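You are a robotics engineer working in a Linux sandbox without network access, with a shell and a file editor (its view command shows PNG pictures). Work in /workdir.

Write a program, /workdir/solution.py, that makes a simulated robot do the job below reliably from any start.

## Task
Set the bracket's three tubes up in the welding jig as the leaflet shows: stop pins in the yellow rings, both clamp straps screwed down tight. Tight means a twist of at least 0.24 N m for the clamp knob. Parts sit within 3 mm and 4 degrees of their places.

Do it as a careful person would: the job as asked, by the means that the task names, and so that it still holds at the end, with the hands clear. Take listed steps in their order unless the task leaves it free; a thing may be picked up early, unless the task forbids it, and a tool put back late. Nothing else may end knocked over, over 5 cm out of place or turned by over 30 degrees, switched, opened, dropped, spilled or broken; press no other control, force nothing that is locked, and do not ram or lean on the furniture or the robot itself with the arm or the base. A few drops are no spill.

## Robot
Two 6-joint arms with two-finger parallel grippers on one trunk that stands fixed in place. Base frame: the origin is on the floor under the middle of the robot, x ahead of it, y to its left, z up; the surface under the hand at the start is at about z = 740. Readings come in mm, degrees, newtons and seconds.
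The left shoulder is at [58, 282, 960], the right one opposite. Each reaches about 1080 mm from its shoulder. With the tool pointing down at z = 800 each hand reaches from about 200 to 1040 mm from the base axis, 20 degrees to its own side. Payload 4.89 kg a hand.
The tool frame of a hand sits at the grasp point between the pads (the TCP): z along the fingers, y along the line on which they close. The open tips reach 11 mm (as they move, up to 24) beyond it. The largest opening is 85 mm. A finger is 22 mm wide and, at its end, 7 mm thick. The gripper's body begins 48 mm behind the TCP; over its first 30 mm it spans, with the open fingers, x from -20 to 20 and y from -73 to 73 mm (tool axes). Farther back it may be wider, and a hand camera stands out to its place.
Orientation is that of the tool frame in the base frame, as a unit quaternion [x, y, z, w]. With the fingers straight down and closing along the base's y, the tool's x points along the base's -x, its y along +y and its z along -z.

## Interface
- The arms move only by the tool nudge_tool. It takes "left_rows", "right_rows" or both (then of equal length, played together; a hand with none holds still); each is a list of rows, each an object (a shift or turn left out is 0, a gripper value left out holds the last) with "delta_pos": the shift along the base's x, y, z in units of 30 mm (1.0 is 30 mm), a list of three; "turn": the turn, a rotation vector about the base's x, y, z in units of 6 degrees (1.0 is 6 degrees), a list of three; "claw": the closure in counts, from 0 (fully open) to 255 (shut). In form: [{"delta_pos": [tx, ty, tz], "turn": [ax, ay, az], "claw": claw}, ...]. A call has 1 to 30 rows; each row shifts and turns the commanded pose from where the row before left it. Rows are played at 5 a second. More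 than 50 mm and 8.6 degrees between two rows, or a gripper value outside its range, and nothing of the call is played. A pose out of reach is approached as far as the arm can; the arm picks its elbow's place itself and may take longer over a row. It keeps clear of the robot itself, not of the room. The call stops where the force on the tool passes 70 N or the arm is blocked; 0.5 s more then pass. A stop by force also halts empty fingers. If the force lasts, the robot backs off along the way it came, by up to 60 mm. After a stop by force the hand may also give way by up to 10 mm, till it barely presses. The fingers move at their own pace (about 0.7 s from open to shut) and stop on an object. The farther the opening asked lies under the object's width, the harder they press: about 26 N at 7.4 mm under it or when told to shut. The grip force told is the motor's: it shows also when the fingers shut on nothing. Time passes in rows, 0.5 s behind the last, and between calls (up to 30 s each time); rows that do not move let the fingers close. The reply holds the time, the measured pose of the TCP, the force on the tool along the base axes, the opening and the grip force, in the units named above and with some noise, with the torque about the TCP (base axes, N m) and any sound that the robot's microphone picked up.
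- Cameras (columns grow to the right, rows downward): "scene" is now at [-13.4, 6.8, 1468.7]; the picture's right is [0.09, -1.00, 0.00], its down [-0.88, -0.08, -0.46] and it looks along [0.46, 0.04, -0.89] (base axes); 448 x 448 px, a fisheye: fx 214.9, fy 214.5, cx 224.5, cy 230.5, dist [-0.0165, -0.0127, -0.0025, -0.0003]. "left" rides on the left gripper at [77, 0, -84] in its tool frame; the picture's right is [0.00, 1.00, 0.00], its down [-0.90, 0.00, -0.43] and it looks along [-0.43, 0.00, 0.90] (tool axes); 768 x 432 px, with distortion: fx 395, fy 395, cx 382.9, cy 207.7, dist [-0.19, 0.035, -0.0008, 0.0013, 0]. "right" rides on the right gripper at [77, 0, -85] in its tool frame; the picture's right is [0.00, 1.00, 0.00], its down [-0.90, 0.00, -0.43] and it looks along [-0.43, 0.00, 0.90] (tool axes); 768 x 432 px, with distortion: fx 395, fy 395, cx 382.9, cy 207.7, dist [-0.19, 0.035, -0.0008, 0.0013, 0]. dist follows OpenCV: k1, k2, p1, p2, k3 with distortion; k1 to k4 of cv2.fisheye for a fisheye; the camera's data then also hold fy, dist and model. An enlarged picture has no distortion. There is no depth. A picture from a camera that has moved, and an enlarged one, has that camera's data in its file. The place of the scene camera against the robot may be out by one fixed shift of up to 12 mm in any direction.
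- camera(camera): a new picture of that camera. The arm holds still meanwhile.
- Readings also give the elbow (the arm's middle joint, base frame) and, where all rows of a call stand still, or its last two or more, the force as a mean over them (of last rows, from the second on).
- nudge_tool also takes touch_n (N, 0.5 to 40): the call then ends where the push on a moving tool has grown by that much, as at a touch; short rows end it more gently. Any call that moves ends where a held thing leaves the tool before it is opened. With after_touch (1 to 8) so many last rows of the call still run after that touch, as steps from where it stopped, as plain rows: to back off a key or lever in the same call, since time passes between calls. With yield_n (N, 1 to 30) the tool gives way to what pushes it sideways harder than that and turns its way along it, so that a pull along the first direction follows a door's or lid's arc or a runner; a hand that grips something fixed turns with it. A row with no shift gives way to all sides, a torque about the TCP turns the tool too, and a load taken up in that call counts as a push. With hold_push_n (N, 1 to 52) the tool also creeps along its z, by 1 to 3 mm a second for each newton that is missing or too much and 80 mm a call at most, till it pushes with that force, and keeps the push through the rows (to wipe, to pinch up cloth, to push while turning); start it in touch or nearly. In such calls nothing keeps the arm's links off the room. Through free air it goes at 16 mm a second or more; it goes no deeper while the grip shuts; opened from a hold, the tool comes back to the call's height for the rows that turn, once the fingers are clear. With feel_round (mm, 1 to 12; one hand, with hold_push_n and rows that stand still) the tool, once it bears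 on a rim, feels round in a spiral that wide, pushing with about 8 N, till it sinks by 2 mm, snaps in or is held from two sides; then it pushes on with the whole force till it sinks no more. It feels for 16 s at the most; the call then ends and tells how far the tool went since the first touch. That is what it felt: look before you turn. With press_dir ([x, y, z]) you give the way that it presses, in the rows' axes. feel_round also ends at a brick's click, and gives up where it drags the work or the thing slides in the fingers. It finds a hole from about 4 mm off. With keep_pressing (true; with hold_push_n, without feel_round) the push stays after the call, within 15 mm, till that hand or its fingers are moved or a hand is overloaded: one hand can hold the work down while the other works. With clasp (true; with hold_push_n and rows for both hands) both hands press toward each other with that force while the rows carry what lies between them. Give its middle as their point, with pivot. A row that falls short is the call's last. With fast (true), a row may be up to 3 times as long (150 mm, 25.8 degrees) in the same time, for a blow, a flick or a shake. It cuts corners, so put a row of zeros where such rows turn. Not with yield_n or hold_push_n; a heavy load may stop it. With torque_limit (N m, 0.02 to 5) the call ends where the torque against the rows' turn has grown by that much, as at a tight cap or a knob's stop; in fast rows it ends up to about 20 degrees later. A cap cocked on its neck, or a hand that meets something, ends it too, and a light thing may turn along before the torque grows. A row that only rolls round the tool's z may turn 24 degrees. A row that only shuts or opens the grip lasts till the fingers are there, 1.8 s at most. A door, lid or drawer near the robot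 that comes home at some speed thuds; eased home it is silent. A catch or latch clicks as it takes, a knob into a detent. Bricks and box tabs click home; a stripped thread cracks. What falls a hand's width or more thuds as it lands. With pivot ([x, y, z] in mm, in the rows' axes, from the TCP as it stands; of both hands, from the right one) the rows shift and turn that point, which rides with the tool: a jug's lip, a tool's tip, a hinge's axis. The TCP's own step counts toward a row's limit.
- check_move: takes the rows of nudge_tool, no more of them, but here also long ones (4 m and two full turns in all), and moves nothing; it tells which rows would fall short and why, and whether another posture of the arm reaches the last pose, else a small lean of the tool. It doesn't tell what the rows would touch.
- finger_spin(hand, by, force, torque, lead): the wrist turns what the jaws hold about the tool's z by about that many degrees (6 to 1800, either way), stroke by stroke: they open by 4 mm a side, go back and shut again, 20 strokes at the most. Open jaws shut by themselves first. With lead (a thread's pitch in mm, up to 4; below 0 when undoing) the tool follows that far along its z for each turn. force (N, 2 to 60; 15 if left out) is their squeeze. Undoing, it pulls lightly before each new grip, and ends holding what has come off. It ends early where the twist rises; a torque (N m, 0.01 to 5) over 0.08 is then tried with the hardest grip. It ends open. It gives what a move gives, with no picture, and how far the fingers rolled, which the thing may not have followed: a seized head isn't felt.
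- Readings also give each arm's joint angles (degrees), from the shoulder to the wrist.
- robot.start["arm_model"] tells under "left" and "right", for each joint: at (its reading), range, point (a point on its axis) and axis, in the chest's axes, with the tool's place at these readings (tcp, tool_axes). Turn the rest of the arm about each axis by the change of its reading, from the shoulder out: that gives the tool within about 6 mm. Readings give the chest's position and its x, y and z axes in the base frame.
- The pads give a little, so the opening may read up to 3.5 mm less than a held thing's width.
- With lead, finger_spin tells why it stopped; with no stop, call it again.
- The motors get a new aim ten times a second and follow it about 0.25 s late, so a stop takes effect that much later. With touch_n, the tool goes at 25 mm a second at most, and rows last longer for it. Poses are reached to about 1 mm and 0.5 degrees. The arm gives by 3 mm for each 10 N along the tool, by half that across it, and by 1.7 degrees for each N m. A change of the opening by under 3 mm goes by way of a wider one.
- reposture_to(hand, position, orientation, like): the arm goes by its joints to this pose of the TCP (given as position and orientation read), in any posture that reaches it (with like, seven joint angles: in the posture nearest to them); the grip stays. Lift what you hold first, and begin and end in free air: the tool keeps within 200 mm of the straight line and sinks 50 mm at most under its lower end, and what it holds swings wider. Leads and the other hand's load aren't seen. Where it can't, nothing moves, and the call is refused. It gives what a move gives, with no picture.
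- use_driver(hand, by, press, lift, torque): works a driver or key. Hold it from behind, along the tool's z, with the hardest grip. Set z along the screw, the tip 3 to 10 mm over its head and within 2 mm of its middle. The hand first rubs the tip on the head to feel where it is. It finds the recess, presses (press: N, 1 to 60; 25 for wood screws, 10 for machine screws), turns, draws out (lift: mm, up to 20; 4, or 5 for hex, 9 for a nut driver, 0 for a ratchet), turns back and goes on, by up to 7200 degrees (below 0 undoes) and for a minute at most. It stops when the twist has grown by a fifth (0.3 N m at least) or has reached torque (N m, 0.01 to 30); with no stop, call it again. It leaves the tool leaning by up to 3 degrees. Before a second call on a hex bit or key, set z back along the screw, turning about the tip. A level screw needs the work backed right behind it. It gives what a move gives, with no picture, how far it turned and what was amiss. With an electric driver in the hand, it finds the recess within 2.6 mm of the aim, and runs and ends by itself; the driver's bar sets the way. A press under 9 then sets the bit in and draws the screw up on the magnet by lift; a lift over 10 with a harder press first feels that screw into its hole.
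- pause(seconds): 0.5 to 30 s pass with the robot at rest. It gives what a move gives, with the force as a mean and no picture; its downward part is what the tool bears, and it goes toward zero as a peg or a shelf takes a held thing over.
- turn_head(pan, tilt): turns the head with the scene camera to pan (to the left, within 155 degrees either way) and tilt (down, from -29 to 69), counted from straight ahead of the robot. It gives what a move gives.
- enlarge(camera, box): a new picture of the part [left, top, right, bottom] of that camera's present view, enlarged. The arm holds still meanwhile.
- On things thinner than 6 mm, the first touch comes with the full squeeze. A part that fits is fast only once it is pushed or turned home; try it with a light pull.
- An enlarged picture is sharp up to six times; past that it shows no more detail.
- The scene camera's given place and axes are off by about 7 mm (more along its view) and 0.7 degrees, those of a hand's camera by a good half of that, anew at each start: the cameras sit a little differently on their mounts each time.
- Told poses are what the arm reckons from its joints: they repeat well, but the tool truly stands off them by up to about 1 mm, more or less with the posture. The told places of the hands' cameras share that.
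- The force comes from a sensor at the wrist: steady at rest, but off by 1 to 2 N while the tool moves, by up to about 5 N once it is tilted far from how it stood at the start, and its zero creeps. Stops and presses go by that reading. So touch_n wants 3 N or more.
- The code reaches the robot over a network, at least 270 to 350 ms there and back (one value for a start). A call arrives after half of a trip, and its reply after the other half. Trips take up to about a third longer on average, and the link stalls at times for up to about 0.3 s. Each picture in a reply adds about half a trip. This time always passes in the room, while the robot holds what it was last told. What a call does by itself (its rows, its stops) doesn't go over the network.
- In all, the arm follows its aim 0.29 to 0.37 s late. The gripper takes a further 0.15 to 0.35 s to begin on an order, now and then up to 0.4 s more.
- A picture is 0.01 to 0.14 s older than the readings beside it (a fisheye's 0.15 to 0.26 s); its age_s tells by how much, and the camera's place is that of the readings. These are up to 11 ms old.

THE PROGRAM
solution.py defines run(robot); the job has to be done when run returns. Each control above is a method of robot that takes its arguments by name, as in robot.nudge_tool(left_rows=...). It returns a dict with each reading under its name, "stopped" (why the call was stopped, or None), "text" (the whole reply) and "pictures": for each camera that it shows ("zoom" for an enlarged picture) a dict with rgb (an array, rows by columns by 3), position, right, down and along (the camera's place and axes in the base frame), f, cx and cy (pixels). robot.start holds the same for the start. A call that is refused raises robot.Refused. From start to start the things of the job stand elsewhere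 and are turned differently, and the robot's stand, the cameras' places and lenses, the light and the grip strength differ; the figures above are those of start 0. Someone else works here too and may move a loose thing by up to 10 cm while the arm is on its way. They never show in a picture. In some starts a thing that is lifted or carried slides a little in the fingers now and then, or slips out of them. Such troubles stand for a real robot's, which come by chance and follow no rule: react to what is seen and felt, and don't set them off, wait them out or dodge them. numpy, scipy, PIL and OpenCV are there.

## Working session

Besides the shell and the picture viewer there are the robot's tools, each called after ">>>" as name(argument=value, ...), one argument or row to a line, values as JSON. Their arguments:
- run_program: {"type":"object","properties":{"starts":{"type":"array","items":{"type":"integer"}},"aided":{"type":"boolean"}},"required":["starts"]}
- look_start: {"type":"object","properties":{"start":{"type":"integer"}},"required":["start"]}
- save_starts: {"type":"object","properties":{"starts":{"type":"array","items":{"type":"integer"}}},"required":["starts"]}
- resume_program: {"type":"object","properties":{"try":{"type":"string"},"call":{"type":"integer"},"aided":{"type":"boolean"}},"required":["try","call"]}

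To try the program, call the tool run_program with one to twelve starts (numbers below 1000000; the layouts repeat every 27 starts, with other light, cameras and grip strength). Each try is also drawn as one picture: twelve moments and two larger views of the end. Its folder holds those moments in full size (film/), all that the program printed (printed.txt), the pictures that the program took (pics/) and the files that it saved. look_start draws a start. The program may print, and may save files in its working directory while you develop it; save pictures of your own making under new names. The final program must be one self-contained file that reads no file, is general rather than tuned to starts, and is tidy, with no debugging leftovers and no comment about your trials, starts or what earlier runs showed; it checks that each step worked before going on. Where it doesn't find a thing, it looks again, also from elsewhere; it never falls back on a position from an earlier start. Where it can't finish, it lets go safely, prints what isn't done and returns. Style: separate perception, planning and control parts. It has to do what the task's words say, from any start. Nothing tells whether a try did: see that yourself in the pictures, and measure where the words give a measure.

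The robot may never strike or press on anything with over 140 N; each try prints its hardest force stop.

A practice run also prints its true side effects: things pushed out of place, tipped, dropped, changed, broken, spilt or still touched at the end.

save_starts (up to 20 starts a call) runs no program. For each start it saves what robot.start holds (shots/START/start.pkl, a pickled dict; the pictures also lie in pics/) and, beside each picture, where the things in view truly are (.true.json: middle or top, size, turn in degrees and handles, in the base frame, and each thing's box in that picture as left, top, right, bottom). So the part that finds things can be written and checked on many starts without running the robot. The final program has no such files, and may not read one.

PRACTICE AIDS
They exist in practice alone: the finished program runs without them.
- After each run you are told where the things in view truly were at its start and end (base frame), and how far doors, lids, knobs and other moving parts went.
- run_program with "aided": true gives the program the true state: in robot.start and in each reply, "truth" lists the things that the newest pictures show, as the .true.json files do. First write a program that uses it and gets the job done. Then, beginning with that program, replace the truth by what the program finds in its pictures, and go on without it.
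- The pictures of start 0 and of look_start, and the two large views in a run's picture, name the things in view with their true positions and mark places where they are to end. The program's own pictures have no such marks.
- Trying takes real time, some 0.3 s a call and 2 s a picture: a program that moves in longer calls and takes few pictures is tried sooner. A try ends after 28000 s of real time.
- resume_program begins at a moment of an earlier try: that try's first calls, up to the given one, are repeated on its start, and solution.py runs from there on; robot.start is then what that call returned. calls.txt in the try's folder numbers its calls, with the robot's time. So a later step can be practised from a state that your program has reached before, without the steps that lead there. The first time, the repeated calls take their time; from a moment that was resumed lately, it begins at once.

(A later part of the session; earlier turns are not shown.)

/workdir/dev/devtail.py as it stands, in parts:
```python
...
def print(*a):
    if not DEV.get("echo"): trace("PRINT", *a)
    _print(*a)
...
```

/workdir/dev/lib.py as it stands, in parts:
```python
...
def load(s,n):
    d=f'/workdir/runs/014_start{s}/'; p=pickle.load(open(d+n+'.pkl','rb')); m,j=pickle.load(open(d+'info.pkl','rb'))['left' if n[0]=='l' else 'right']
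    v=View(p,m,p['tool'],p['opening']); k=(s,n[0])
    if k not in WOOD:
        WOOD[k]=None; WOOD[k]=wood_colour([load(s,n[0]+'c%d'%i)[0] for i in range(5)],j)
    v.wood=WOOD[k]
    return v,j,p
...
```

```bash
cd /workdir && cat src/f_control.py
```

```text
# ======================================================================================
# Control: moving, feeling, gripping and screwing
# ======================================================================================

TWIST_AIMED_AT, TWIST_ENOUGH = 0.42, 0.30
THREAD_PITCH = 1.25
THINNEST_GRIP = 5.0


class Mishap(Exception):
    """Something did not go as planned; the job looks again and has another try."""


class Link:
    """The robot and its newest readings."""

    def __init__(self, robot):
        self.robot, self.readings = robot, robot.start

    def nudge(self, hand, rows, **options):
        try:
            self.readings = self.robot.nudge_tool(**{hand + "_rows": rows}, **options)
        except self.robot.Refused as refusal:
            raise Mishap(f"a move was refused ({refusal})") from refusal
        return self.readings["stopped"]


class Arm:
    def __init__(self, link, name):
        self.link, self.name = link, name
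        start = link.robot.start
        self.kinematics = Kinematics(start["arm_model"][name], np.array(start["chest position"]))
        self.mount, self.wood = np.eye(4), None
        self.load, self.gripping = None, False
        self.aim = self.pose

    def reading(self, name):
        return np.array(self.link.readings[f"{self.name}_{name}"], float)

    @property
    def pose(self):
        return frame(self.reading("position"), Rotation.from_quat(self.reading("orientation")).as_matrix())

    @property
    def opening(self):
        return float(self.reading("gripper_width"))

    def look(self):
        picture = self.link.robot.camera(camera=self.name)["pictures"][self.name]
        return View(picture, self.mount, self.pose, self.opening, self.wood)

    def play(self, rows, **options):
        """Plays the rows and returns why they were stopped, if they were."""
        stopped = None
        while rows and not stopped:
            stopped, rows = self.link.nudge(self.name, rows[:30], **options), rows[30:]
            if stopped:
                self.aim = self.pose
            if self.load is not None and not self.load.held:
                raise Mishap(f"the {self.load.kind.name} slipped out of the fingers")
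        return stopped

    def rows_along(self, poses, stride):
        """The rows that lead the arm's aim along the poses."""
        rows = []
        for pose in poses:
            offset, rotation = difference(self.aim, pose)
            count = int(max(norm(offset) // stride, norm(rotation) // 8.4)) + 1
            rows += [{"delta_pos": list(offset / count / 30), "turn": list(rotation / count / 6)}] * count
            self.aim = pose
        return rows

    def follow(self, poses, opening=None):
        """Goes through free air along the poses."""
        rows = self.rows_along(poses, 40) + [{}]
        if opening is not None:
            rows[0] = {**rows[0], "claw": claw_for(opening)}
        stopped = self.play(rows)
        offset, rotation = difference(self.pose, poses[-1])
        if norm(offset) > 1.5 or norm(rotation) > 1.5:
            self.aim = self.pose
        if stopped or norm(offset) > 8 or norm(rotation) > 4:
            raise Mishap(f"the {self.name} arm did not get where it should ({stopped or 'it fell short'})")

    def settle(self, pose):
        """Goes to the pose and takes out what error is left."""
        for tolerance in (0.5, 0.8):
            offset, rotation = difference(self.pose, pose)
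            if norm(offset) > tolerance or norm(rotation) > tolerance:
                self.aim = self.pose
                self.follow([pose])

    def feel(self, pose, force=5.0, creep=0.0):
        """Goes slowly toward the pose, creeping over the last `creep` mm; tells whether it touched something."""
        way = norm(difference(self.aim, pose)[0])
        rows = self.rows_along([between(self.aim, pose, 1 - creep / way)], 4) if way > creep else []
        rows += self.rows_along([pose], 1.4) if creep else []
        return bool(self.play(rows, touch_n=force))

    def feel_round(self, radius):
        self.play([{}] * 3, hold_push_n=7, feel_round=radius, press_dir=[0, 0, -1])
        self.aim = self.pose

    def set_opening(self, opening):
        self.gripping = opening == 0
        self.play([{"claw": claw_for(opening)}])

    def twist_about(self, centre):
        """The torque on the hand about the upright line through the centre."""
        lever = (self.pose[:3, 3] - centre) / 1000
        return float((self.reading("torque") + np.cross(lever, self.reading("wrist_force")))[2])


def claw_for(opening):
    return int(np.clip(round(255 - 3 * opening), 0, 255))


class Load:
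    """A part in a hand."""

    def __init__(self, arm, kind, pose, least_width):
        self.arm, self.kind, self.least_width = arm, kind, least_width
        self.pose = pose

    @property
    def pose(self):
        return self.arm.pose @ self.in_hand

    @pose.setter
    def pose(self, pose):
        self.in_hand = inverse(self.arm.pose) @ pose

    @property
    def held(self):
        return self.arm.opening > self.least_width - 2

    def tool_for(self, pose):
        return pose @ inverse(self.in_hand)

    def settle(self, pose):
        self.arm.settle(self.tool_for(pose))

    def feel(self, pose, force=5.0, creep=30.0):
        return self.arm.feel(self.tool_for(pose), force, creep)

    def height_over(self, pose):
        return self.pose[2, 3] - pose[2, 3]


def close_in(arm, kind, tool):
    """Brings the open fingers along their length to either side of a part."""
    arm.settle(tool @ shift(0, 0, -APPROACH))
    if arm.feel(tool, 4.0):
        if (tool[:3, 3] - arm.pose[:3, 3]) @ tool[:3, 2] > 3:
            raise Mishap(f"the fingers met something on their way to the {kind.name}")
        arm.follow([moved(arm.pose, 0.7 * UP)])


def take(arm, kind, tool, pose, squarely):
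    """Grips a part that is at `pose` when the tool is at `tool`, and eases it up."""
    least_width, most_width = (kind.width - 4, kind.width + 4) if squarely else (THINNEST_GRIP, arm.opening - 3)
    arm.set_opening(0)
    if not least_width <= arm.opening <= most_width:
        raise Mishap(f"the fingers shut to {arm.opening:.0f} mm, which is not the {kind.name}")
    across = arm.pose[:3, 1]
    arm.load = Load(arm, kind, moved(pose, across * (across @ (arm.pose[:3, 3] - tool[:3, 3]))), least_width)
    if arm.feel(moved(arm.pose, 16 * UP), 15.0):
        raise Mishap(f"the {kind.name} does not come up freely")


def let_go(arm):
    """Opens the fingers a little and draws them back along their length."""
    arm.load = None
    if arm.gripping:
        arm.set_opening(arm.opening + 9)
    arm.feel(arm.pose @ shift(0, 0, -25), 10.0)
    arm.follow([arm.pose @ shift(0, 0, -30)])


def shove(arm, tool, by):
    """Brings the shut fingers down behind a part and pushes it along."""
    arm.settle(moved(tool, 50 * UP))
    if arm.feel(tool, 4.0):
        raise Mishap("the fingers came down on something")
    arm.feel(moved(tool, by), 15.0)
    arm.feel(moved(arm.pose, -4 * by / norm(by) + 4 * UP), 15.0)
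    arm.follow([moved(arm.pose, 50 * UP)])


def set_down(load, pose):
    """Lowers the part onto the bench; a rolled hand leaves its lower finger room to open."""
    if not load.feel(moved(pose, -25 * UP), creep=32):
        raise Mishap(f"the {load.kind.name} found no support")
    if abs(load.arm.pose[2, 1]) > 0.3:
        load.arm.follow([moved(load.arm.pose, 4 * UP)])


def lower_tube(load, goal, aside):
    """Lowers a tube onto the jig beside its place; one that hangs askew is pressed level."""
    load.settle(moved(goal, aside + 40 * UP))
    load.feel(moved(goal, aside - 12 * UP), 6.0, creep=18)
    if load.height_over(goal) > 2.5:
        load.feel(moved(goal, aside - 15 * UP), 14.0)


def slide_home(load, goal, jig):
    """Slides a tube against its stops both ways; once more, a little higher, if it ends short of them."""
    ways = [jig[:3, 0], jig[:3, 1]][::-1 if load.kind is SHORT else 1]
    for lift in (0.6, 1.2):
        for way, clear in zip(ways, (lift * UP - 0.8 * ways[1], -0.8 * ways[0])):
            load.settle(frame(load.pose[:3, 3] + clear, goal[:3, :3]))
            ahead = (goal[:3, 3] - load.pose[:3, 3]) @ way
            if not load.feel(moved(load.pose, (max(ahead, 0) + 14) * way), 7.0):
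                raise Mishap(f"the {load.kind.name} met no stop")
        load.feel(moved(load.pose, 7 * sum(ways)), 10.0)
        if max((goal[:3, 3] - load.pose[:3, 3]) @ way for way in ways) < 2:
            break
    load.feel(moved(load.pose, -2 * UP), 4.0)


def insert(load, goal, aside, free_height):
    """Lowers a pin into its hole, or a strap or knob over its stud; they meet at `free_height` over the goal."""
    start = moved(goal, (free_height + 6) * UP)
    if load.feel(moved(start, aside), creep=0):
        raise Mishap(f"the {load.kind.name} came down on something")
    if np.any(aside):
        load.feel(start, 8.0)
    load.settle(start)
    load.feel(moved(goal, -2 * UP), creep=40)
    if load.height_over(goal) > 3:
        load.arm.feel_round(4)


class Screwing:
    """A hand at work on a knob that stands on its stud; the open fingers are round the knob at first."""

    def __init__(self, arm, stroke, centre):
        self.arm, self.stroke, self.centre = arm, stroke, centre
        self.hold, self.spin = stroke.hold, (stroke.first + stroke.last) / 2
        self.turned, self.idle_twist = 0.0, 0.0

    def arc(self, end, pitch):
        spins = np.linspace(self.spin, end, int(abs(end - self.spin) // 8) + 2)[1:]
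        return [frame(self.centre + UP * pitch * (spin - self.spin) / 360) @ turn("z", spin) @ self.hold for spin in spins]

    def regrip(self):
        """Goes back with open fingers and grips anew; the knob's lobes set the hand a little off its axis."""
        arm = self.arm
        arm.set_opening(KNOB.width + 11)
        self.hold = self.stroke.hold
        arm.follow(self.arc(self.stroke.first, 0))
        self.spin, self.idle_twist = self.stroke.first, arm.twist_about(self.centre)
        arm.set_opening(0)
        if abs(arm.opening - KNOB.width) > 4:
            raise Mishap("the fingers missed the knob")
        self.hold = self.hold @ shift(0, np.clip((inverse(arm.aim) @ arm.pose)[1, 3], -2, 2), 0)

    def advance(self, degrees, **options):
        """Turns the knob on; returns whether that was stopped, and the twist that the knob then takes."""
        if not self.arm.gripping or self.spin - self.stroke.last < 6:
            self.regrip()
        end = max(self.stroke.last, self.spin - degrees)
        stopped = self.arm.play(self.arm.rows_along(self.arc(end, THREAD_PITCH), 40) + [{}], **options)
        middle = (self.spin + end) / 2
        made = self.spin - middle - wrapped(heading((self.arm.aim @ inverse(self.hold))[:3, 0]) - middle)
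        self.spin, self.turned = self.spin - made, self.turned + made
        self.centre = self.centre - UP * THREAD_PITCH * made / 360
        trace(f"turned {self.turned:.0f} torque {self.arm.twist_about(self.centre) - self.idle_twist:.2f} {degrees} {bool(stopped)} F {self.arm.reading('wrist_force')} w {self.arm.opening} dy {(inverse(self.stroke.hold) @ self.hold)[1, 3]:.1f}")
        return bool(stopped), self.arm.twist_about(self.centre) - self.idle_twist

    def tighten(self):
        """Runs the knob down in long strokes, and goes on in small steps once it begins to resist.

        A weak grip skips over the knob's lobes short of the twist aimed at; a lesser one, felt repeatedly, will then do.
        """
        small_steps, twists = 0, []
        while self.turned < 3200:
            stopped, twist_now = self.advance(5) if small_steps else self.advance(220, torque_limit=0.15)
            if small_steps:
                twists.append(twist_now)
                if twist_now > TWIST_AIMED_AT or sum(felt > TWIST_ENOUGH for felt in twists) >= 6:
                    return
            small_steps = 16 if stopped or twist_now > 0.15 else max(small_steps - 1, 0)
        raise Mishap("the knob turns without getting tight")
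```

```bash
cd /workdir && cat src/g_job.py; cat dev/devtail.py dev/build.py dev/exp5.py
```

```text
# ======================================================================================
# The job
# ======================================================================================


@dataclass(eq=False)
class Step:
    """A part's place in the jig, and how far aside of it the part is lowered to clear its neighbours."""
    name: str
    kind: Kind
    place: np.ndarray
    aside: tuple = (0, 0, 0)

    def targets(self, jig):
        options = equivalents(self.kind, jig @ self.place)
        if self.kind is LONG:
            options += [(set_on(LONG, frame(pose[:3, 3], turn("y", -lean)[:3, :3] @ pose[:3, :3]), jig[2, 3]), lean)
                        for pose, _ in options for lean in (5, 10, 15)]
        return options


STEPS = [
    Step("stop pin for the long tube", PIN, frame(RINGS[0] + 17.5 * UP)),
    Step("stop pin for the short tube", PIN, frame(RINGS[1] + 17.5 * UP)),
    Step("long tube", LONG, shift(75, -12.5, 12.5) @ turn("z", 90), (-6, -12, 0)),
    Step("short tube", SHORT, shift(-25, 100, 12.5), (-12, -6, 0)),
    Step("brace", BRACE, shift(18.66, 43.66, 12.5) @ turn("z", -45), (-8, -8, 0)),
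    Step("stop pin for the brace", PIN, frame(RINGS[2] + 17.5 * UP), (-2, -2, 0)),
    Step("strap on the long tube", STRAP, CLAMPS[0] @ shift(0, 0, 29)),
    Step("strap on the short tube", STRAP, CLAMPS[1] @ shift(0, 0, 29)),
    Step("knob on the long tube's strap", KNOB, CLAMPS[0] @ shift(0, 0, 52)),
    Step("knob on the short tube's strap", KNOB, CLAMPS[1] @ shift(0, 0, 52)),
]
FREE_HEIGHTS = {PIN: 14.0, STRAP: STUD_TOP - 25, KNOB: STUD_TOP - 40}
SCREWED_DOWN = 7.0
TRIES = 12


class Job:
    def __init__(self, robot):
        link = Link(robot)
        self.arms = {name: Arm(link, name) for name in ("right", "left")}
        self.reach = {name: arm.kinematics for name, arm in self.arms.items()}
        self.arm = self.arms["left"]
        self.scene = Scene(shift(850, 20, 756))
        self.done, self.amiss = {}, set()
        self.last_seen, self.troubled = None, False

    # ---- getting about

    def travel(self, tool, opening=None):
        arm = self.arm
        load = None if arm.load is None else apply(arm.load.in_hand, arm.load.kind.skin)
        route = plan_route(self.scene, arm.kinematics, arm.pose, tool, max(arm.opening, opening or 0), load)
        if route is None:
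            raise Mishap("there is no way past the leaflet")
        arm.follow(route, opening)

    def park(self):
        side = np.sign(self.arm.kinematics.shoulder[1])
        self.travel(moved(FINGERS_DOWN, (560, side * 500, 1080)), WIDEST)

    def stand_back(self):
        side = np.sign(self.arm.kinematics.shoulder[1])
        self.travel(moved(FINGERS_DOWN, (self.scene.jig[0, 3] - 220, side * 60, 1150)), WIDEST)
        return True

    def use(self, hand):
        """Makes this the working arm; the other waits at its side."""
        if self.arm.name != hand:
            self.park()
            self.arm = self.arms[hand]
        return self.arm

    # ---- looking

    def find_jig(self):
        for place in ((680, -60, 1120), (660, 60, 1100), (720, -160, 1100), (760, 0, 1060)):
            self.travel(moved(turn("z", 10) @ FINGERS_DOWN, place), WIDEST)
            view = self.arm.look()
            jig = match_holes(view, self.scene.jig, (180, 220), range(-20, 21, 2))
            if len(Sighting.of(view, jig).places) >= 8:
                self.scene = Scene(jig)
                return
        raise Mishap("the jig is not to be seen")

    def calibrate_camera(self):
        """Looks at the jig from five sides to learn how the working arm's camera sits; returns the jig and the views."""
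        arm, jig = self.arm, self.scene.jig
        sightings = []
        for tool in calibration_poses(arm.kinematics, jig):
            self.travel(tool, WIDEST)
            sightings.append(Sighting.of(arm.look(), jig))
        sightings = [sighting for sighting in sightings if len(sighting.places) >= 6]
        if len(sightings) < 3:
            raise Mishap(f"the {arm.name} camera does not show the jig well enough")
        arm.mount, jig = calibrate(sightings, jig)
        views = [sighting.view for sighting in sightings]
        for view in views:
            view.pose = view.told @ arm.mount
        arm.wood = wood_colour(views, jig)
        for view in views:
            view.wood = arm.wood
        return jig, views

    def get_bearings(self):
        self.use("right")
        self.find_jig()
        first, views = self.calibrate_camera()
        self.scene = Scene(first)
        self.use("left")
        second, more = self.calibrate_camera()
        self.scene = Scene(between(first, second, 0.5))
        leaflet = find_leaflet(views + more, self.scene.jig)
        trace("jig", self.scene.jig[:3, 3], first[:3, 3] - second[:3, 3], "leaflet", None if leaflet is None else leaflet[:2, 3])
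        if leaflet is not None:
            self.scene.leaflet = LEAFLET.at(leaflet)
        self.search(KINDS, apply(self.scene.jig, (0, 500, 0)), rounds=1)
        return True

    def look_over(self, points, distance, across, hand=None):
        """Two views of the points, from either side along `across`."""
        def looks(name):
            plans = [plan_look(self.scene, self.reach[name], self.arms[name].pose, points, side * across - UP, distance)
                     for side in (0.5, -0.5)]
            return sorted(plans, key=lambda plan: plan[1])

        hands = [hand] if hand else list(self.arms)
        hand = min(hands, key=lambda name: sum(cost for _, cost in looks(name)) + 12 * (name != self.arm.name))
        views = []
        for tool, _ in looks(hand):
            if tool is not None:
                self.use(hand)
                self.travel(tool, WIDEST)
                view = self.arm.look()
                view.pose = self.scene.jig @ inverse(jig_from_here(view, self.scene.jig)) @ view.pose
                views.append(view)
        return views

    def inspect(self, kind, pose, hand=None, aslant=0):
        """Two close views of a part's place, from both its sides."""
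        across = turn("z", aslant + (0 if kind.round else heading(pose[:3, 0])))[:3, 1]
        return self.look_over(apply(pose, kind.points), 170 + np.ptp(kind.points[:, 0]) / 5, across, hand)

    def search(self, kinds, near, rounds=2):
        """Looks over the bench piece by piece, from `near` outward, until none of these kinds is missing."""
        centres = apply(self.scene.jig, corners((-90, 150), (-380, 0, 380), [0]))
        centres = sorted(centres, key=lambda centre: norm((centre - near) * [0.3, 1, 0]))
        for across, centre in product([np.array([0, 0.5, 0]), np.array([0.8, 0.3, 0])][:rounds], centres):
            if not set(kinds) & set(self.scene.missing()):
                return
            refresh(self.look_over(centre + corners((-125, 125), (-210, 210), [0]), 380, across), self.scene)
            trace("search", centre, [(p.kind.name[-5:], p.centre.round().tolist(), round(lean_of(p.kind, p.pose))) for p in self.scene.parts if not p.placed])

    def look_again(self, kind):
        """Finds a part that is no longer where it was: first close by, then all over the bench."""
        near = self.scene.jig[:3, 3] if self.last_seen is None else np.array([*self.last_seen[:2], self.scene.jig[2, 3]])
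        if kind in self.scene.missing():
            refresh(self.look_over(near + corners((-90, 90), (-130, 130), [0]), 290, np.array([0, 0.8, 0])), self.scene)
        self.search([kind], near)

    def see_load(self):
        """Looks where the held part truly is, for it may have slid in the fingers; returns the view."""
        load, view = self.arm.load, self.arm.look()
        match = fit_in_hand(view, self.scene, load.kind, load.pose)
        trace("in hand", match.good, round(match.share, 2), *(np.round(v, 1) for v in difference(load.pose, match.pose)), "jig", jig_from_here(view, self.scene.jig)[:3, 3] - self.scene.jig[:3, 3], truth_error(load.kind, match.pose))
        if match.good:
            load.pose = match.pose
        return view

    def sits(self, part):
        """Whether the pictures show a placed part where it should be; a second pair of them has to confirm a no."""
        return any(is_in_place(self.inspect(part.kind, part.pose, aslant=aslant), self.scene, part) for aslant in (0, 50))

    # ---- handling a part

    def choose(self, parts, targets):
        """Of the loose parts, the one that is easiest to bring to its targets, and the hand for it."""
        plans = {part: plan_move(self.scene, self.reach, part, targets(part)) for part in parts}
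        costs = {part: plan.cost + 10 * (not plan.final) + 2 * (plan.hand != self.arm.name)
                 for part, plan in plans.items() if plan is not None}
        part = min(parts, key=lambda part: costs.get(part, np.inf))
        return part, plans[part].hand if part in costs else None

    def pick(self, parts, targets):
        """Takes one of the parts in hand; returns where it is to go, and whether that is one of its targets."""
        part, hand = self.choose(parts, targets)
        self.last_seen = part.centre
        refresh(self.inspect(part.kind, part.pose, hand), self.scene)
        if part not in self.scene.parts:
            raise Mishap(f"the {part.kind.name} is no longer where it was")
        plan = plan_move(self.scene, self.reach, part, targets(part))
        if plan is None:
            self.push(part)
            raise Mishap(f"the {part.kind.name} could not be gripped where it lay")
        arm, tool = self.use(plan.hand), plan.source @ plan.hold
        self.travel(tool @ shift(0, 0, -APPROACH), plan.opening)
        match = Fitter([arm.look()], self.scene, part).fit(part.kind, part.pose, [3, 3, 0.5, 0.01, 0.01, 3])
        trace("pick", part.kind.name, part.centre, round(lean_of(part.kind, part.pose)), plan.hand, plan.final, round(plan.cost, 1),
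              "tilt", round(angle_between(tool[:3, 2], -UP)), "corr", match.pose[:3, 3] - part.centre, round(match.share, 2), truth_error(part.kind, match.pose))
        if not match.good or norm(match.pose[:3, 3] - part.centre) > 5:
            raise Mishap(f"the {part.kind.name} has been moved")
        target, tool = plan.target @ inverse(plan.source) @ part.pose, match.pose @ inverse(part.pose) @ tool
        self.scene.tried += list(finger_places(tool))
        close_in(arm, part.kind, tool)
        close = Fitter([arm.look()], self.scene, part).fit(part.kind, match.pose, [2, 2, 0.5, 0.01, 0.01, 2])
        trace("close", close.good, round(close.share, 2), close.seen, close.pose[:3, 3] - match.pose[:3, 3])
        if close.share < 0.45:
            raise Mishap(f"the {part.kind.name} has been moved")
        self.scene.parts.remove(part)
        take(arm, part.kind, tool, match.pose, plan.final)
        return target, plan.final

    def push(self, part):
        push = plan_push(self.scene, self.reach, part)
        if push is not None:
            trace("push", part.kind.name, part.centre, push.hand, push.by, "tilt", round(angle_between(push.tool[:3, 2], -UP)))
            arm = self.use(push.hand)
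            self.travel(moved(push.tool, 50 * UP), 0)
            shove(arm, push.tool, push.by)
            part.pose = moved(part.pose, push.by)

    def place(self, step, target):
        load, aside = self.arm.load, self.scene.jig[:3, :3] @ step.aside
        self.travel(load.tool_for(lifted(self.scene, step.kind, moved(target, aside))))
        jig = jig_from_here(self.see_load(), self.scene.jig)
        goal = jig @ inverse(self.scene.jig) @ target
        if step.kind.round:
            goal = frame(goal[:3, 3]) @ turn("z", heading(load.pose[:3, 0]))
        load.settle(lifted(self.scene, step.kind, moved(goal, aside)))
        if step.kind in FREE_HEIGHTS:
            insert(load, goal, aside, FREE_HEIGHTS[step.kind])
        else:
            lower_tube(load, goal, aside)
        if load.height_over(goal) > 3:
            self.see_load()
        if load.height_over(goal) > 4.5:
            raise Mishap(f"the {step.kind.name} stuck {load.height_over(goal):.0f} mm over its seat")
        if step.kind not in FREE_HEIGHTS:
            slide_home(load, goal, jig)
        trace("placed", load.pose[:3, 3] - goal[:3, 3], self.arm.reading("wrist_force"))
        let_go(self.arm)

    def put_aside(self, pose):
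        load = self.arm.load
        self.travel(load.tool_for(lifted(self.scene, load.kind, pose)))
        set_down(load, pose)
        rest = set_on(load.kind, levelled(load.kind, load.pose), self.scene.jig[2, 3] + BENCH_LEVEL)
        self.scene.parts.append(Part(load.kind, rest))
        let_go(self.arm)

    def tighten(self, knob):
        stroke = plan_stroke(self.scene, self.reach, knob)
        if stroke is None:
            raise Mishap("neither hand can turn the knob")
        arm = self.use(stroke.hand)
        hold = turn("z", (stroke.first + stroke.last) / 2) @ stroke.hold
        self.travel(frame(knob.centre) @ hold @ shift(0, 0, -APPROACH), KNOB.width + 11)
        centre = apply(jig_from_here(arm.look(), self.scene.jig) @ inverse(self.scene.jig), knob.centre)
        close_in(arm, KNOB, frame(centre) @ hold)
        Screwing(arm, stroke, centre).tighten()
        let_go(arm)

    def recover(self):
        """Gets the working hand empty and clear of things, whatever it was doing."""
        arm, load = self.arm, self.arm.load
        if load is not None:
            self.last_seen, load.least_width = load.pose[:3, 3], THINNEST_GRIP
        if load is not None and load.held and not arm.feel(moved(arm.pose, 30 * UP), 15.0):
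            spot = plan_set_down(self.scene, arm.kinematics, Part(load.kind, load.pose), load.in_hand)
            if spot is not None:
                self.put_aside(spot)
                return
            arm.feel(moved(arm.pose, -150 * UP))
        if load is not None or apply(arm.pose, hand_skin(WIDEST)[0])[:, 2].min() < self.scene.jig[2, 3] + CLEAR_LEVEL - 20:
            let_go(arm)

    # ---- the steps

    def fetch(self, step):
        """Makes the next move that brings a part to the step's place; returns the part once it sits there."""
        self.look_again(step.kind)
        strays = self.scene.strays()
        in_the_way = [part for part in strays if part.kind is not step.kind]
        if in_the_way:
            self.put_aside(self.pick(in_the_way, partial(spare_places, self.scene))[0])
            return None
        parts = strays or [part for part in self.scene.parts if part.kind is step.kind and not part.placed]
        if not parts:
            raise Mishap(f"no {step.kind.name} is to be seen")
        target, final = self.pick(parts, lambda part: step.targets(self.scene.jig))
        if not final:
            self.put_aside(target)
            return None
        self.place(step, target)
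        part = Part(step.kind, self.scene.jig @ step.place, placed=True)
        self.scene.parts.append(part)
        self.last_seen = part.centre
        if not self.sits(part):
            self.scene.parts.remove(part)
            raise Mishap(f"the {step.name} does not sit in its place")
        return part

    def do(self, step):
        """Works on the step, and tells whether it is done."""
        if step in self.done:
            return True
        trace("==", step.name, self.arm.link.readings["clock"])
        part = next((part for part in self.scene.parts if part.placed and part not in self.done.values()), None)
        part = part or self.fetch(step)
        if part is None:
            return False
        if step.kind is KNOB:
            self.tighten(part)
            part.pose = moved(self.scene.jig @ step.place, -SCREWED_DOWN * UP)
            if not self.sits(part):
                raise Mishap(f"the {step.name} is tight but not down on its strap")
        self.done[step] = part
        return True

    def resting_on(self, step):
        """The step, and the later ones whose parts would have to come out with its part."""
        steps = [step]
        for later in STEPS[STEPS.index(step) + 1:]:
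            if later in self.done and any(self.done[later].touches(self.done[earlier]) for earlier in steps):
                steps.append(later)
        return steps

    def review(self):
        """Looks over the whole jig, and takes back the steps whose parts have been disturbed."""
        views = self.look_over(apply(self.scene.jig, PLATE.points), 300, np.array([0, 0.7, 0]))
        for step in STEPS:
            if step in self.done and not is_in_place(views, self.scene, self.done[step]) and not self.sits(self.done[step]):
                print(f"Trouble: the {step.name} has been disturbed.")
                self.last_seen, steps = self.done[step].centre, self.resting_on(step)
                if any(later.kind is KNOB for later in steps):
                    self.amiss.add(step)
                else:
                    for later in steps:
                        self.done.pop(later).placed = False
        return True

    def attempt(self, action, *arguments):
        """Repeats an action, clearing up after each mishap, until it tells that it is done or the tries are used up."""
        for _ in range(TRIES):
            try:
                if self.troubled:
                    self.recover()
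                    self.troubled = False
                if action(*arguments):
                    return True
            except Mishap as mishap:
                print(f"Trouble: {mishap}.")
                self.troubled = True
        return False

    def carry_out(self, steps):
        """Does the steps in their order until a review finds them all done."""
        for _ in range(3):
            if not all(self.attempt(self.do, step) for step in steps) or not self.attempt(self.review):
                break
            if all(step in self.done for step in steps):
                return True
        return False

    def run(self):
        if self.attempt(self.get_bearings) and self.carry_out([step for step in STEPS if step.kind is not KNOB]):
            self.carry_out(STEPS)
        self.attempt(self.stand_back)
        undone = [step.name for step in STEPS if step not in self.done or step in self.amiss]
        print("Not done: " + ", ".join(undone) + "." if undone else "The bracket is set up and both knobs are tight.")


def run(robot):
    Job(robot).run()


# ---- development wrapper
import pickle, traceback
np.set_printoptions(suppress=True, linewidth=250, precision=1)
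DEV = {"log": [], "out": [], "views": []}
NAMES_ = {'stop pin': PIN, 'clamp knob': KNOB, 'clamp strap': STRAP, 'long leg tube': LONG, 'short leg tube': SHORT, 'mitred brace': BRACE}
def trace(*a):
    DEV["out"].append(f"[{len(DEV['log'])}] " + " ".join(str(x) for x in a))
    if DEV.get("echo"): print(DEV["out"][-1])
def truth_error(kind, pose):
    c = [t for t in DEV.get("truth") or [] if NAMES_.get(t['name']) is kind]
    if not c: return ""
    X = apply(pose, (0, 0, -7)) if kind is PIN else pose[:3, 3]
    t = min(c, key=lambda t: norm(np.array(t['centre']) - X)); ctr = np.array(t['centre'], float); ctr[2] = np.mean(t['foot_top_z'])
    return f"TRUE-this {ctr - X} yaw {0 if kind.round else wrapped(t['yaw'] - heading(pose[:3, 0]), 180):.0f} tilt {t['tilt']}"
class Recorder:
    def __init__(s, robot): s.r = robot; s.start = robot.start; s.Refused = robot.Refused
    def __getattr__(s, name):
        def call(**kw):
            out = getattr(s.r, name)(**kw)
            if out.get("truth"): DEV["truth"] = out["truth"]
            DEV["log"].append((name, kw, {k: ({c: {a: b for a, b in p.items() if a != "rgb"} for c, p in v.items()} if k == "pictures" else v) for k, v in out.items()}))
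            if out.get("stopped") and "force on the tool changed" not in out["stopped"] and "torque" not in out["stopped"]: trace("STOP", out["stopped"][:200])
            return out
        return call
_print = print
def print(*a):
    if not DEV.get("echo"): trace("PRINT", *a)
    _print(*a)
_look = Arm.look
def _recorded_look(arm, *a, **k):
    view = _look(arm, *a, **k); scene = DEV["job"].scene
    DEV["views"].append((view, dict(call=len(DEV["log"]), hand=arm.name, jig=scene.jig, leaflet=scene.leaflet.points, truth=DEV.get("truth"),
        parts=[(p.kind.name, p.pose.copy(), p.placed) for p in scene.parts], load=arm.load and (arm.load.kind.name, arm.load.pose))))
    for old, _ in DEV["views"][:-14]:
        for key in ("channels", "log_colour", "likeness"): old.__dict__.pop(key, None)
    return view
Arm.look = _recorded_look
def dump_views(path):
    pickle.dump([{**info, **{k: getattr(v, k) for k in ("told", "pose", "focal", "centre", "distortion", "size", "tool", "opening", "wood")}} for v, info in DEV["views"]], open(path, "wb"))
def run(robot):
    try:
        DEV["job"] = Job(Recorder(robot))
        DEV["job"].run()
    except Exception:
        print(traceback.format_exc()[-1200:])
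    finally:
        if not DEV.get("echo"):
            open("trace.txt", "w").write("\n".join(DEV["out"]) + "\n")
            pickle.dump(({k: v for k, v in robot.start.items() if k != "pictures"}, DEV["log"]), open("log.pkl", "wb"))
            dump_views("views.pkl")
import sys,glob,re
src=''.join(open(f).read() for f in sorted(glob.glob('/workdir/src/*.py')))
if 'final' in sys.argv:
    import ast
    drop=set()
    for n in ast.walk(ast.parse(src)):
        if isinstance(n,ast.Expr) and isinstance(n.value,ast.Call) and getattr(n.value.func,'id','')=='trace': drop|=set(range(n.lineno,n.end_lineno+1))
    src=''.join(l for i,l in enumerate(src.splitlines(True),1) if i not in drop)
else:
    src+=open('/workdir/dev/devtail.py').read()
    for a in sys.argv[1:]: src+=open(a).read()
open('/workdir/solution.py','w').write(src); print(len(src.splitlines()),'lines')


# ---- experiment: parts are upset on purpose first, then the job is done
def upset(job, kind, attitude, hold_tilt=None, drop=0.0):
    scene = job.scene
    part = min((p for p in scene.parts if p.kind is kind and p not in DEV.setdefault("upset", [])), key=lambda p: p.centre[0])
    rest = set_on(kind, attitude, scene.jig[2, 3] + BENCH_LEVEL + drop)
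    def targets(p):
        out = []
        for spot in islice(free_spots(scene, p), 0, 60, 6):
            for pose in spot:
                for yaw in ((0,) if len(spot) > 1 else range(0, 360, 30)):
                    P = moved(turn("z", yaw + heading(pose[:3, 0])) @ rest, pose[:3, 3] * [1, 1, 0])
                    out += [(P @ turn("z", s), 0.0) for s in (range(0, 360, 30) if kind.round else (0,))]
        return out
    refresh(job.inspect(kind, part.pose), scene)
    plan = plan_transfer(scene, job.reach, part, equivalents(kind, part.pose), targets(part), 90)
    if plan is None: print("cannot upset", kind.name); return
    arm, tool = job.use(plan.hand), plan.source @ plan.hold
    job.travel(tool @ shift(0, 0, -APPROACH), plan.opening); close_in(arm, kind, tool); scene.parts.remove(part)
    take(arm, kind, tool, plan.source, True)
    job.travel(arm.load.tool_for(lifted(scene, kind, plan.target)))
    arm.load.feel(plan.target); arm.load = None; arm.set_opening(55); arm.play([{}] * 5); let_go(arm)
    part = Part(kind, set_on(kind, levelled(kind, plan.target), scene.jig[2, 3] + BENCH_LEVEL))
    V = job.inspect(kind, part.pose); refresh(V, scene)
    near = [p for p in scene.parts if p.kind is kind and norm(p.centre - part.centre) < 80]; DEV["upset"] += near
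    print("upset", kind.name, plan.target[:3, 3], plan.target[:3, 2].round(2), "seen", [(p.centre, p.pose[:3, 2].round(2), truth_error(kind, p.pose)) for p in near])
_bearings = Job.get_bearings
def get_bearings(job):
    if DEV.get("staged"): return True
    _bearings(job); DEV["staged"] = True
    for args in STAGE if job.scene.jig[1, 3] < 75 else ():
        try: upset(job, *args)
        except Mishap as m: print("staging:", m); job.recover()
    return True
Job.get_bearings = get_bearings
STAGE = [(KNOB, turn("y", 90)), (KNOB, turn("y", 145), None, 8), (PIN, turn("y", 150), None, 2), (BRACE, turn("x", 62), None, 10)]
```

```bash
cd /workdir && cp -r src bak/src_022 && python - <<'E'
import pickle,numpy as np,glob
np.set_printoptions(suppress=True,linewidth=200,precision=3)
s=pickle.load(open('shots/0/start.pkl','rb')) if glob.glob('shots/0/start.pkl') else None
for h in ('left','right'):
    m=s['arm_model'][h]
    for k,v in m.items(): print(h,k,np.array(v).tolist())
print(s['left_joint angles'],s['right_joint angles'])
E
ls runs | tail -30; cat dev/sum.py; cat dev/pl.py; cat dev/mc.py; cat dev/lib.py
```

```text
left at [0.86, 22.06, 0.0, 79.56, 101.66, 90.03, 0.87]
left range [[-170.0, 170.0], [-95.0, 112.0], [0.0, 0.0], [2.0, 164.0], [-66.0, 273.0], [-170.0, 170.0], [-175.0, 175.0]]
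left point [[60.0, 420.0, 0.0], [57.9, 282.0, 0.0], [57.9, 282.0, 0.0], [219.5, 410.6, 393.9], [603.4, 404.8, 314.9], [601.5, 277.8, 314.9], [701.6, 276.4, 215.0]]
left axis [[0.0, 0.0, -1.0], [0.015, 0.9999, 0.0], [0.0, 0.0, 0.0], [0.015, 0.9999, 0.0], [-0.015, -0.9999, 0.0], [0.9999, -0.015, 0.0006], [-0.0007, -0.0004, 1.0]]
left slides [False, False, False, False, False, False, False]
left tcp [701.7, 276.4, 73.0]
left tool_axes [[-1.0, -0.0001, -0.0007], [-0.0001, 1.0, 0.0004], [0.0007, 0.0004, -1.0]]
right at [-2.81, 11.13, 0.0, 83.71, 94.93, 90.01, -2.78]
right range [[-170.0, 170.0], [-95.0, 112.0], [0.0, 0.0], [2.0, 164.0], [-66.0, 273.0], [-170.0, 170.0], [-175.0, 175.0]]
right point [[60.0, -420.0, 0.0], [66.8, -282.2, 0.0], [66.8, -282.2, 0.0], [142.3, -417.0, 417.0], [532.4, -436.2, 383.9], [538.7, -309.4, 383.9], [638.7, -314.3, 284.0]]
right axis [[0.0, 0.0, 1.0], [0.0491, 0.9988, 0.0], [0.0, 0.0, 0.0], [0.0491, 0.9988, 0.0], [-0.0491, -0.9988, 0.0], [-0.9988, 0.0491, -0.0014], [0.0014, -0.0002, -1.0]]
right slides [False, False, False, False, False, False, False]
right tcp [638.9, -314.3, 142.0]
right tool_axes [[-1.0, 0.0007, -0.0014], [0.0007, 1.0, -0.0002], [0.0014, -0.0002, -1.0]]
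[0.9, 22.1, 0.0, 79.6, 101.7, 90.0, 0.9] [-2.8, 11.1, 0.0, 83.7, 94.9, 90.0, -2.8]
017_start2
018_start0
018_start11
018_start4
018_start6
019_start12
019_start13
019_start15
019_start20
019_start23
019_start25
020_start10
020_start14
020_start21
020_start24
020_start26
020_start3
020_start5
020_start8
021_start10
021_start16
021_start22
021_start24
021_start25
021_start4
021_start7
021_start9
022_start1
022_start16
022_start2
"""short digest of runs: anomalies only"""
import sys,glob,re,pickle,numpy as np
for d in sorted(glob.glob('/workdir/runs/'+sys.argv[1]+'_start*')):
    print('=====',d.split('/')[-1]); L=open(d+'/trace.txt').read().splitlines(); tq=[]; Fm=0
    def vec(s): return [np.array([float(x) for x in m.split()]) for m in re.findall(r'\[([-\d. e+]+)\]',s)[1:]]
    for l in L:
        w=l.split(); show=False
        if len(w)<2: continue
        if w[1] in('PRINT','STOP') : show=True
        elif w[1]=='pick': v=vec(l); show=' False ' in l or not re.search(r'\] 0 (left|right)',l) or np.linalg.norm(v[1])>2 or (len(v)>2 and np.linalg.norm(v[2])>2.5) or float(re.search(r'corr \[.*?\] ([\d.]+)',l)[1])<0.8
        elif w[1]=='close': show=float(w[3])<0.8
        elif w[1]=='in': v=vec(l); show=w[3]!='True' or float(w[4])<0.75 or np.linalg.norm(v[0])>2 or np.linalg.norm(v[1])>2 or np.linalg.norm(v[2])>1.5 or (len(v)>3 and np.linalg.norm(v[3][:2])>1.6)
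        elif w[1]=='placed': v=vec(l); show=np.linalg.norm(v[0])>2
        elif w[1]=='sits': v=vec(l); show=' False ' in l or float(re.search(r'(True|False) ([\d.]+)',l)[2])<0.8 or np.linalg.norm(v[0][:2])>1.8 or abs(v[0][2])>2.4
        elif w[1]=='turned':
            Fm=max(Fm,np.linalg.norm(vec(l)[0]))
            if w[5]=='5' or w[6]=='True': tq.append(f"{w[2]}:{w[4]}" if w[6]=='True' else w[4])
        elif w[1] not in('==','jig','search','sits'): show=True
        if w[1]=='sits' and tq: print('   screw',' '.join(tq),'Fmax',round(Fm)); tq=[]; Fm=0
        if show: print(l[:210].replace('; the commanded pose is now the measured one',''))
exec(open('/workdir/dev/lib.py').read())
d=pickle.load(open('shots/0/start.pkl','rb')); arms={h:Kinematics(d['arm_model'][h],np.array(d['chest position'])) for h in ('left','right')}
JI=pickle.load(open('dev/jigs.pkl','rb'))
def truth_scene(s):
    th={}
    for c in ['scene','right','left']:
        for t in json.load(open(f'shots/{s}/pics/000_{c}.true.json'))['things']: th[(t['name'],tuple(t['centre']))]=t
    J=JI[s]; J=J[:3,3] if np.ndim(J)==2 else J
    jig=shift(813+50*round((J[0]-813)/50),50*round(J[1]/50),756); sc=Scene(jig)
    sc.leaflet=LEAFLET.at(jig@shift(230,0,-16))
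    for t in th.values():
        k,P=true_pose(t)
        if not t['tilt']: P=set_on(k,P,754 if t['centre'][2]==758 else 740)
        elif k is PIN: P=set_on(k,frame(t['centre'])@turn('z',t['yaw'])@turn('y',90)@shift(0,0,7),740)
        else:
            opts=[P@turn(ax,sg*t['tilt']) for sg in(1,-1) for ax in ('x' if t['tilt']>20 else 'y')]
            P=max(opts,key=lambda Q:min(f.distance(apply(Q,k.skin)).min() for f in sc.fixtures[1:])); P=set_on(k,P,740)
        sc.parts.append(Part(k,P))
    return sc
def desc(p):
    a=arms[p.hand]; T,U=p.source@p.hold,p.target@p.hold
    return f"{p.hand[0]}{'' if p.final else '*'} c{p.cost:.0f} t{angle_between(T[:3,2],-UP):.0f}/{angle_between(U[:3,2],-UP):.0f}"
if __name__=='__main__':
  for s in [int(a) for a in sys.argv[1:]] or range(27):
    sc=truth_scene(s); out=[]; t0=time.time()
    for st in STEPS:
        for it in range(3):
            c=[(plan_move(sc,arms,q,st.targets(sc.jig)),q) for q in sc.parts if q.kind is st.kind and not q.placed]
            c=[x for x in c if x[0]]
            if not c: out.append(st.name+' FAIL'); break
            p,q=min(c,key=lambda x:x[0].cost); q.pose=p.target; out.append(st.kind.name.split()[0 if st.kind.colour=='steel' else 1]+':'+desc(p))
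            if p.final: q.placed=True; break
        if st.kind is KNOB and c:
            k=plan_stroke(sc,arms,q); out.append('STROKE FAIL' if k is None else f'[{k.hand[0]} {angle_between(k.hold[:3,2],-UP):.0f} {k.first-k.last}]')
    print(s,sc.jig[:2,3].astype(int),f'{time.time()-t0:.0f}s',' '.join(out),flush=True)
"""planner Monte Carlo: parts moved by up to 10 cm"""
exec(open('/workdir/dev/pl.py').read().split("if __name__")[0])
rng=np.random.default_rng(int(sys.argv[1])); N=int(sys.argv[2]); bad=[]; n=0
for s in [int(a) for a in sys.argv[3:]] or range(27):
    sc=truth_scene(s)
    for st in STEPS:
        c=[q for q in sc.parts if q.kind is st.kind and not q.placed]
        if not c: continue
        q=min(c,key=lambda q:norm(q.centre[:2]-(700,0))); P0=q.pose
        for i in range(N):
            for _ in range(30):
                a=rng.uniform(0,360); d=rng.uniform(50,100)
                att=frame(axes=levelled(q.kind,P0)[:3,:3])
                if q.kind is PIN and rng.random()<0.4: att=turn('z',rng.uniform(0,360))@turn('y',90)
                P=set_on(q.kind,frame(P0[:3,3]+d*turn('z',a)[:3,0])@turn('z',rng.uniform(-10,10))@att,740)
                X=apply(P,q.kind.skin)
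                if all(o.distance(X).min()>3 for o in sc.obstacles(q)[1:]) and sc.bench.distance(P[:3,3]*[1,1,0]+[0,0,720])<-15: break
            else: continue
            q.pose=P; n+=1; t0=time.time(); p=plan_move(sc,arms,q,st.targets(sc.jig))
            if p is None:
                others=sc.parts; sc.parts=[x for x in others if x.placed or x is q]; p2=plan_move(sc,arms,q,st.targets(sc.jig)); sc.parts=others
                print(s,st.name,P[:3,3].round(),'yaw',round(heading(P[:3,0 if not q.kind.round else 2])),'up' if P[2,2]>.7 else 'lying','r',round(min(norm(P[:2,3]-a.shoulder[:2]) for a in arms.values())),'without other parts:',p2 is not None,f'{time.time()-t0:.0f}s',flush=True)
                bad.append((s,STEPS.index(st),KINDS.index(q.kind),P))
        q.pose=sc.jig@st.place; q.placed=True
print(len(bad),'of',n); pickle.dump(bad,open(f'dev/bad{sys.argv[1]}.pkl','wb'))
import sys,pickle,json,glob,time,os
for f in sorted(glob.glob('/workdir/src/*.py')): exec(compile(open(f).read(),f,'exec'))
np.set_printoptions(suppress=True,linewidth=200,precision=1)
WOOD={}
def load(s,n):
    d=f'/workdir/runs/014_start{s}/'; p=pickle.load(open(d+n+'.pkl','rb')); m,j=pickle.load(open(d+'info.pkl','rb'))['left' if n[0]=='l' else 'right']
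    v=View(p,m,p['tool'],p['opening']); k=(s,n[0])
    if k not in WOOD:
        WOOD[k]=None; WOOD[k]=wood_colour([load(s,n[0]+'c%d'%i)[0] for i in range(5)],j)
    v.wood=WOOD[k]
    return v,j,p
def wire(im,v,solid,col=(0,255,255),sc=1,off=(0,0)):
    P=solid.points; D=np.abs(P@solid.planes[:,:3].T+solid.planes[:,3])<0.02
    for i in range(len(P)):
        for k in range(i):
            if (D[i]&D[k]).sum()>=2:
                X=P[i]+np.linspace(0,1,12)[:,None]*(P[k]-P[i])
                if (((X-v.eye)@v.pose[:3,2])<10).any(): continue
                q=(v.project(X)+0.5-off)*sc-0.5
                cv2.polylines(im,[np.round(q*16).astype(np.int32)],False,col,1,cv2.LINE_AA,4)
def big(v,sc=2): return cv2.resize(v.rgb[:,:,::-1],None,fx=sc,fy=sc,interpolation=cv2.INTER_CUBIC)
def tile(ims,nc,out='/workdir/dev/t1.png'):
    H=max(i.shape[0] for i in ims); W=max(i.shape[1] for i in ims); nr=-(-len(ims)//nc); T=np.zeros((H*nr,W*nc,3),np.uint8)
    for k,i in enumerate(ims): T[k//nc*H:k//nc*H+i.shape[0],k%nc*W:k%nc*W+i.shape[1]]=i if i.ndim==3 else i[...,None]
    cv2.imwrite(out,T)
NAMES={'stop pin':PIN,'clamp knob':KNOB,'clamp strap':STRAP,'long leg tube':LONG,'short leg tube':SHORT,'mitred brace':BRACE}
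def true_pose(t):
    k=NAMES[t['name']]; c=np.array(t['centre'],float)
    if 'foot_top_z' in t and not t['tilt']: c[2]=np.mean(t['foot_top_z'])
    P=frame(c)@turn('z',t['yaw'])
    if k is PIN: P=P@shift(0,0,7)
    return k,P
def sil(v,solids,pose=np.eye(4)):
    m=np.zeros(v.rgb.shape[:2],np.uint8)
    for s in solids:
        X=apply(pose,s.skin(30) if norm(s.high-s.low)>60 else s.points)
        if (((X-v.eye)@v.pose[:3,2])<10).any(): continue
        cv2.fillConvexPoly(m,cv2.convexHull(np.round(v.project(X)).astype(np.int32)),1)
    return m
def draw(im,v,kind,pose,sc=1,col=(255,0,255)):
    P,N,_=silhouette(kind,pose,v); q=(v.project(P)+0.5)*sc-0.5
    for x in q[v.inside(v.project(P))]: cv2.circle(im,tuple(np.round(x*16).astype(int).tolist()),10,col,-1,cv2.LINE_AA,4)
def err(part,truth):
    c=[(t,*true_pose(t)) for t in truth if NAMES.get(t['name']) is part.kind]
    X=apply(part.pose,(0,0,-7)) if part.kind is PIN else part.centre
    t,k,P=min(c,key=lambda e:norm(np.array(e[0]['centre'])-X)); ctr=np.array(t['centre'],float); ctr[2]=np.mean(t['foot_top_z'])
    lean=angle_between(part.pose[:3,2],UP); dy=wrapped(heading(part.pose[:3,0])-t['yaw']+18*(k is KNOB),{PIN:1e-9,KNOB:72,BRACE:360}.get(k,180))
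    return f"{k.name[-5:]} {X-ctr} dyaw {dy:.1f} lean {lean:.0f}/{t['tilt']}"
def trace(*a): print(*a)
def truth_error(*a): return ''
BYNAME={k.name:k for k in KINDS}
class Run:
    def __init__(s,d):
        s.d=d if d[0]=='/' else '/workdir/runs/'+d; s.info=pickle.load(open(s.d+'/views.pkl','rb'))
        s.pics=[f for f in sorted(glob.glob(s.d+'/pics/*.png')) if '/000_' not in f]
        s.calls=[i['call'] for i in s.info]
    def view(s,call):
        n=s.calls.index(call); i=s.info[n]; v=View.__new__(View)
        v.rgb=cv2.imread(s.pics[n])[:,:,::-1].copy()
        for k in ("told","pose","focal","centre","distortion","size","tool","opening","wood"): setattr(v,k,i[k])
        v.info=i
        return v
    def scene(s,call):
        i=s.info[s.calls.index(call)]; sc=Scene(i['jig']); sc.leaflet=Solid(i['leaflet']); sc.parts=[Part(BYNAME[n],p.copy(),pl) for n,p,pl in i['parts']]
        return sc
    def before(s,call,n=2): return [c for c in s.calls if c<=call][-n:]
```

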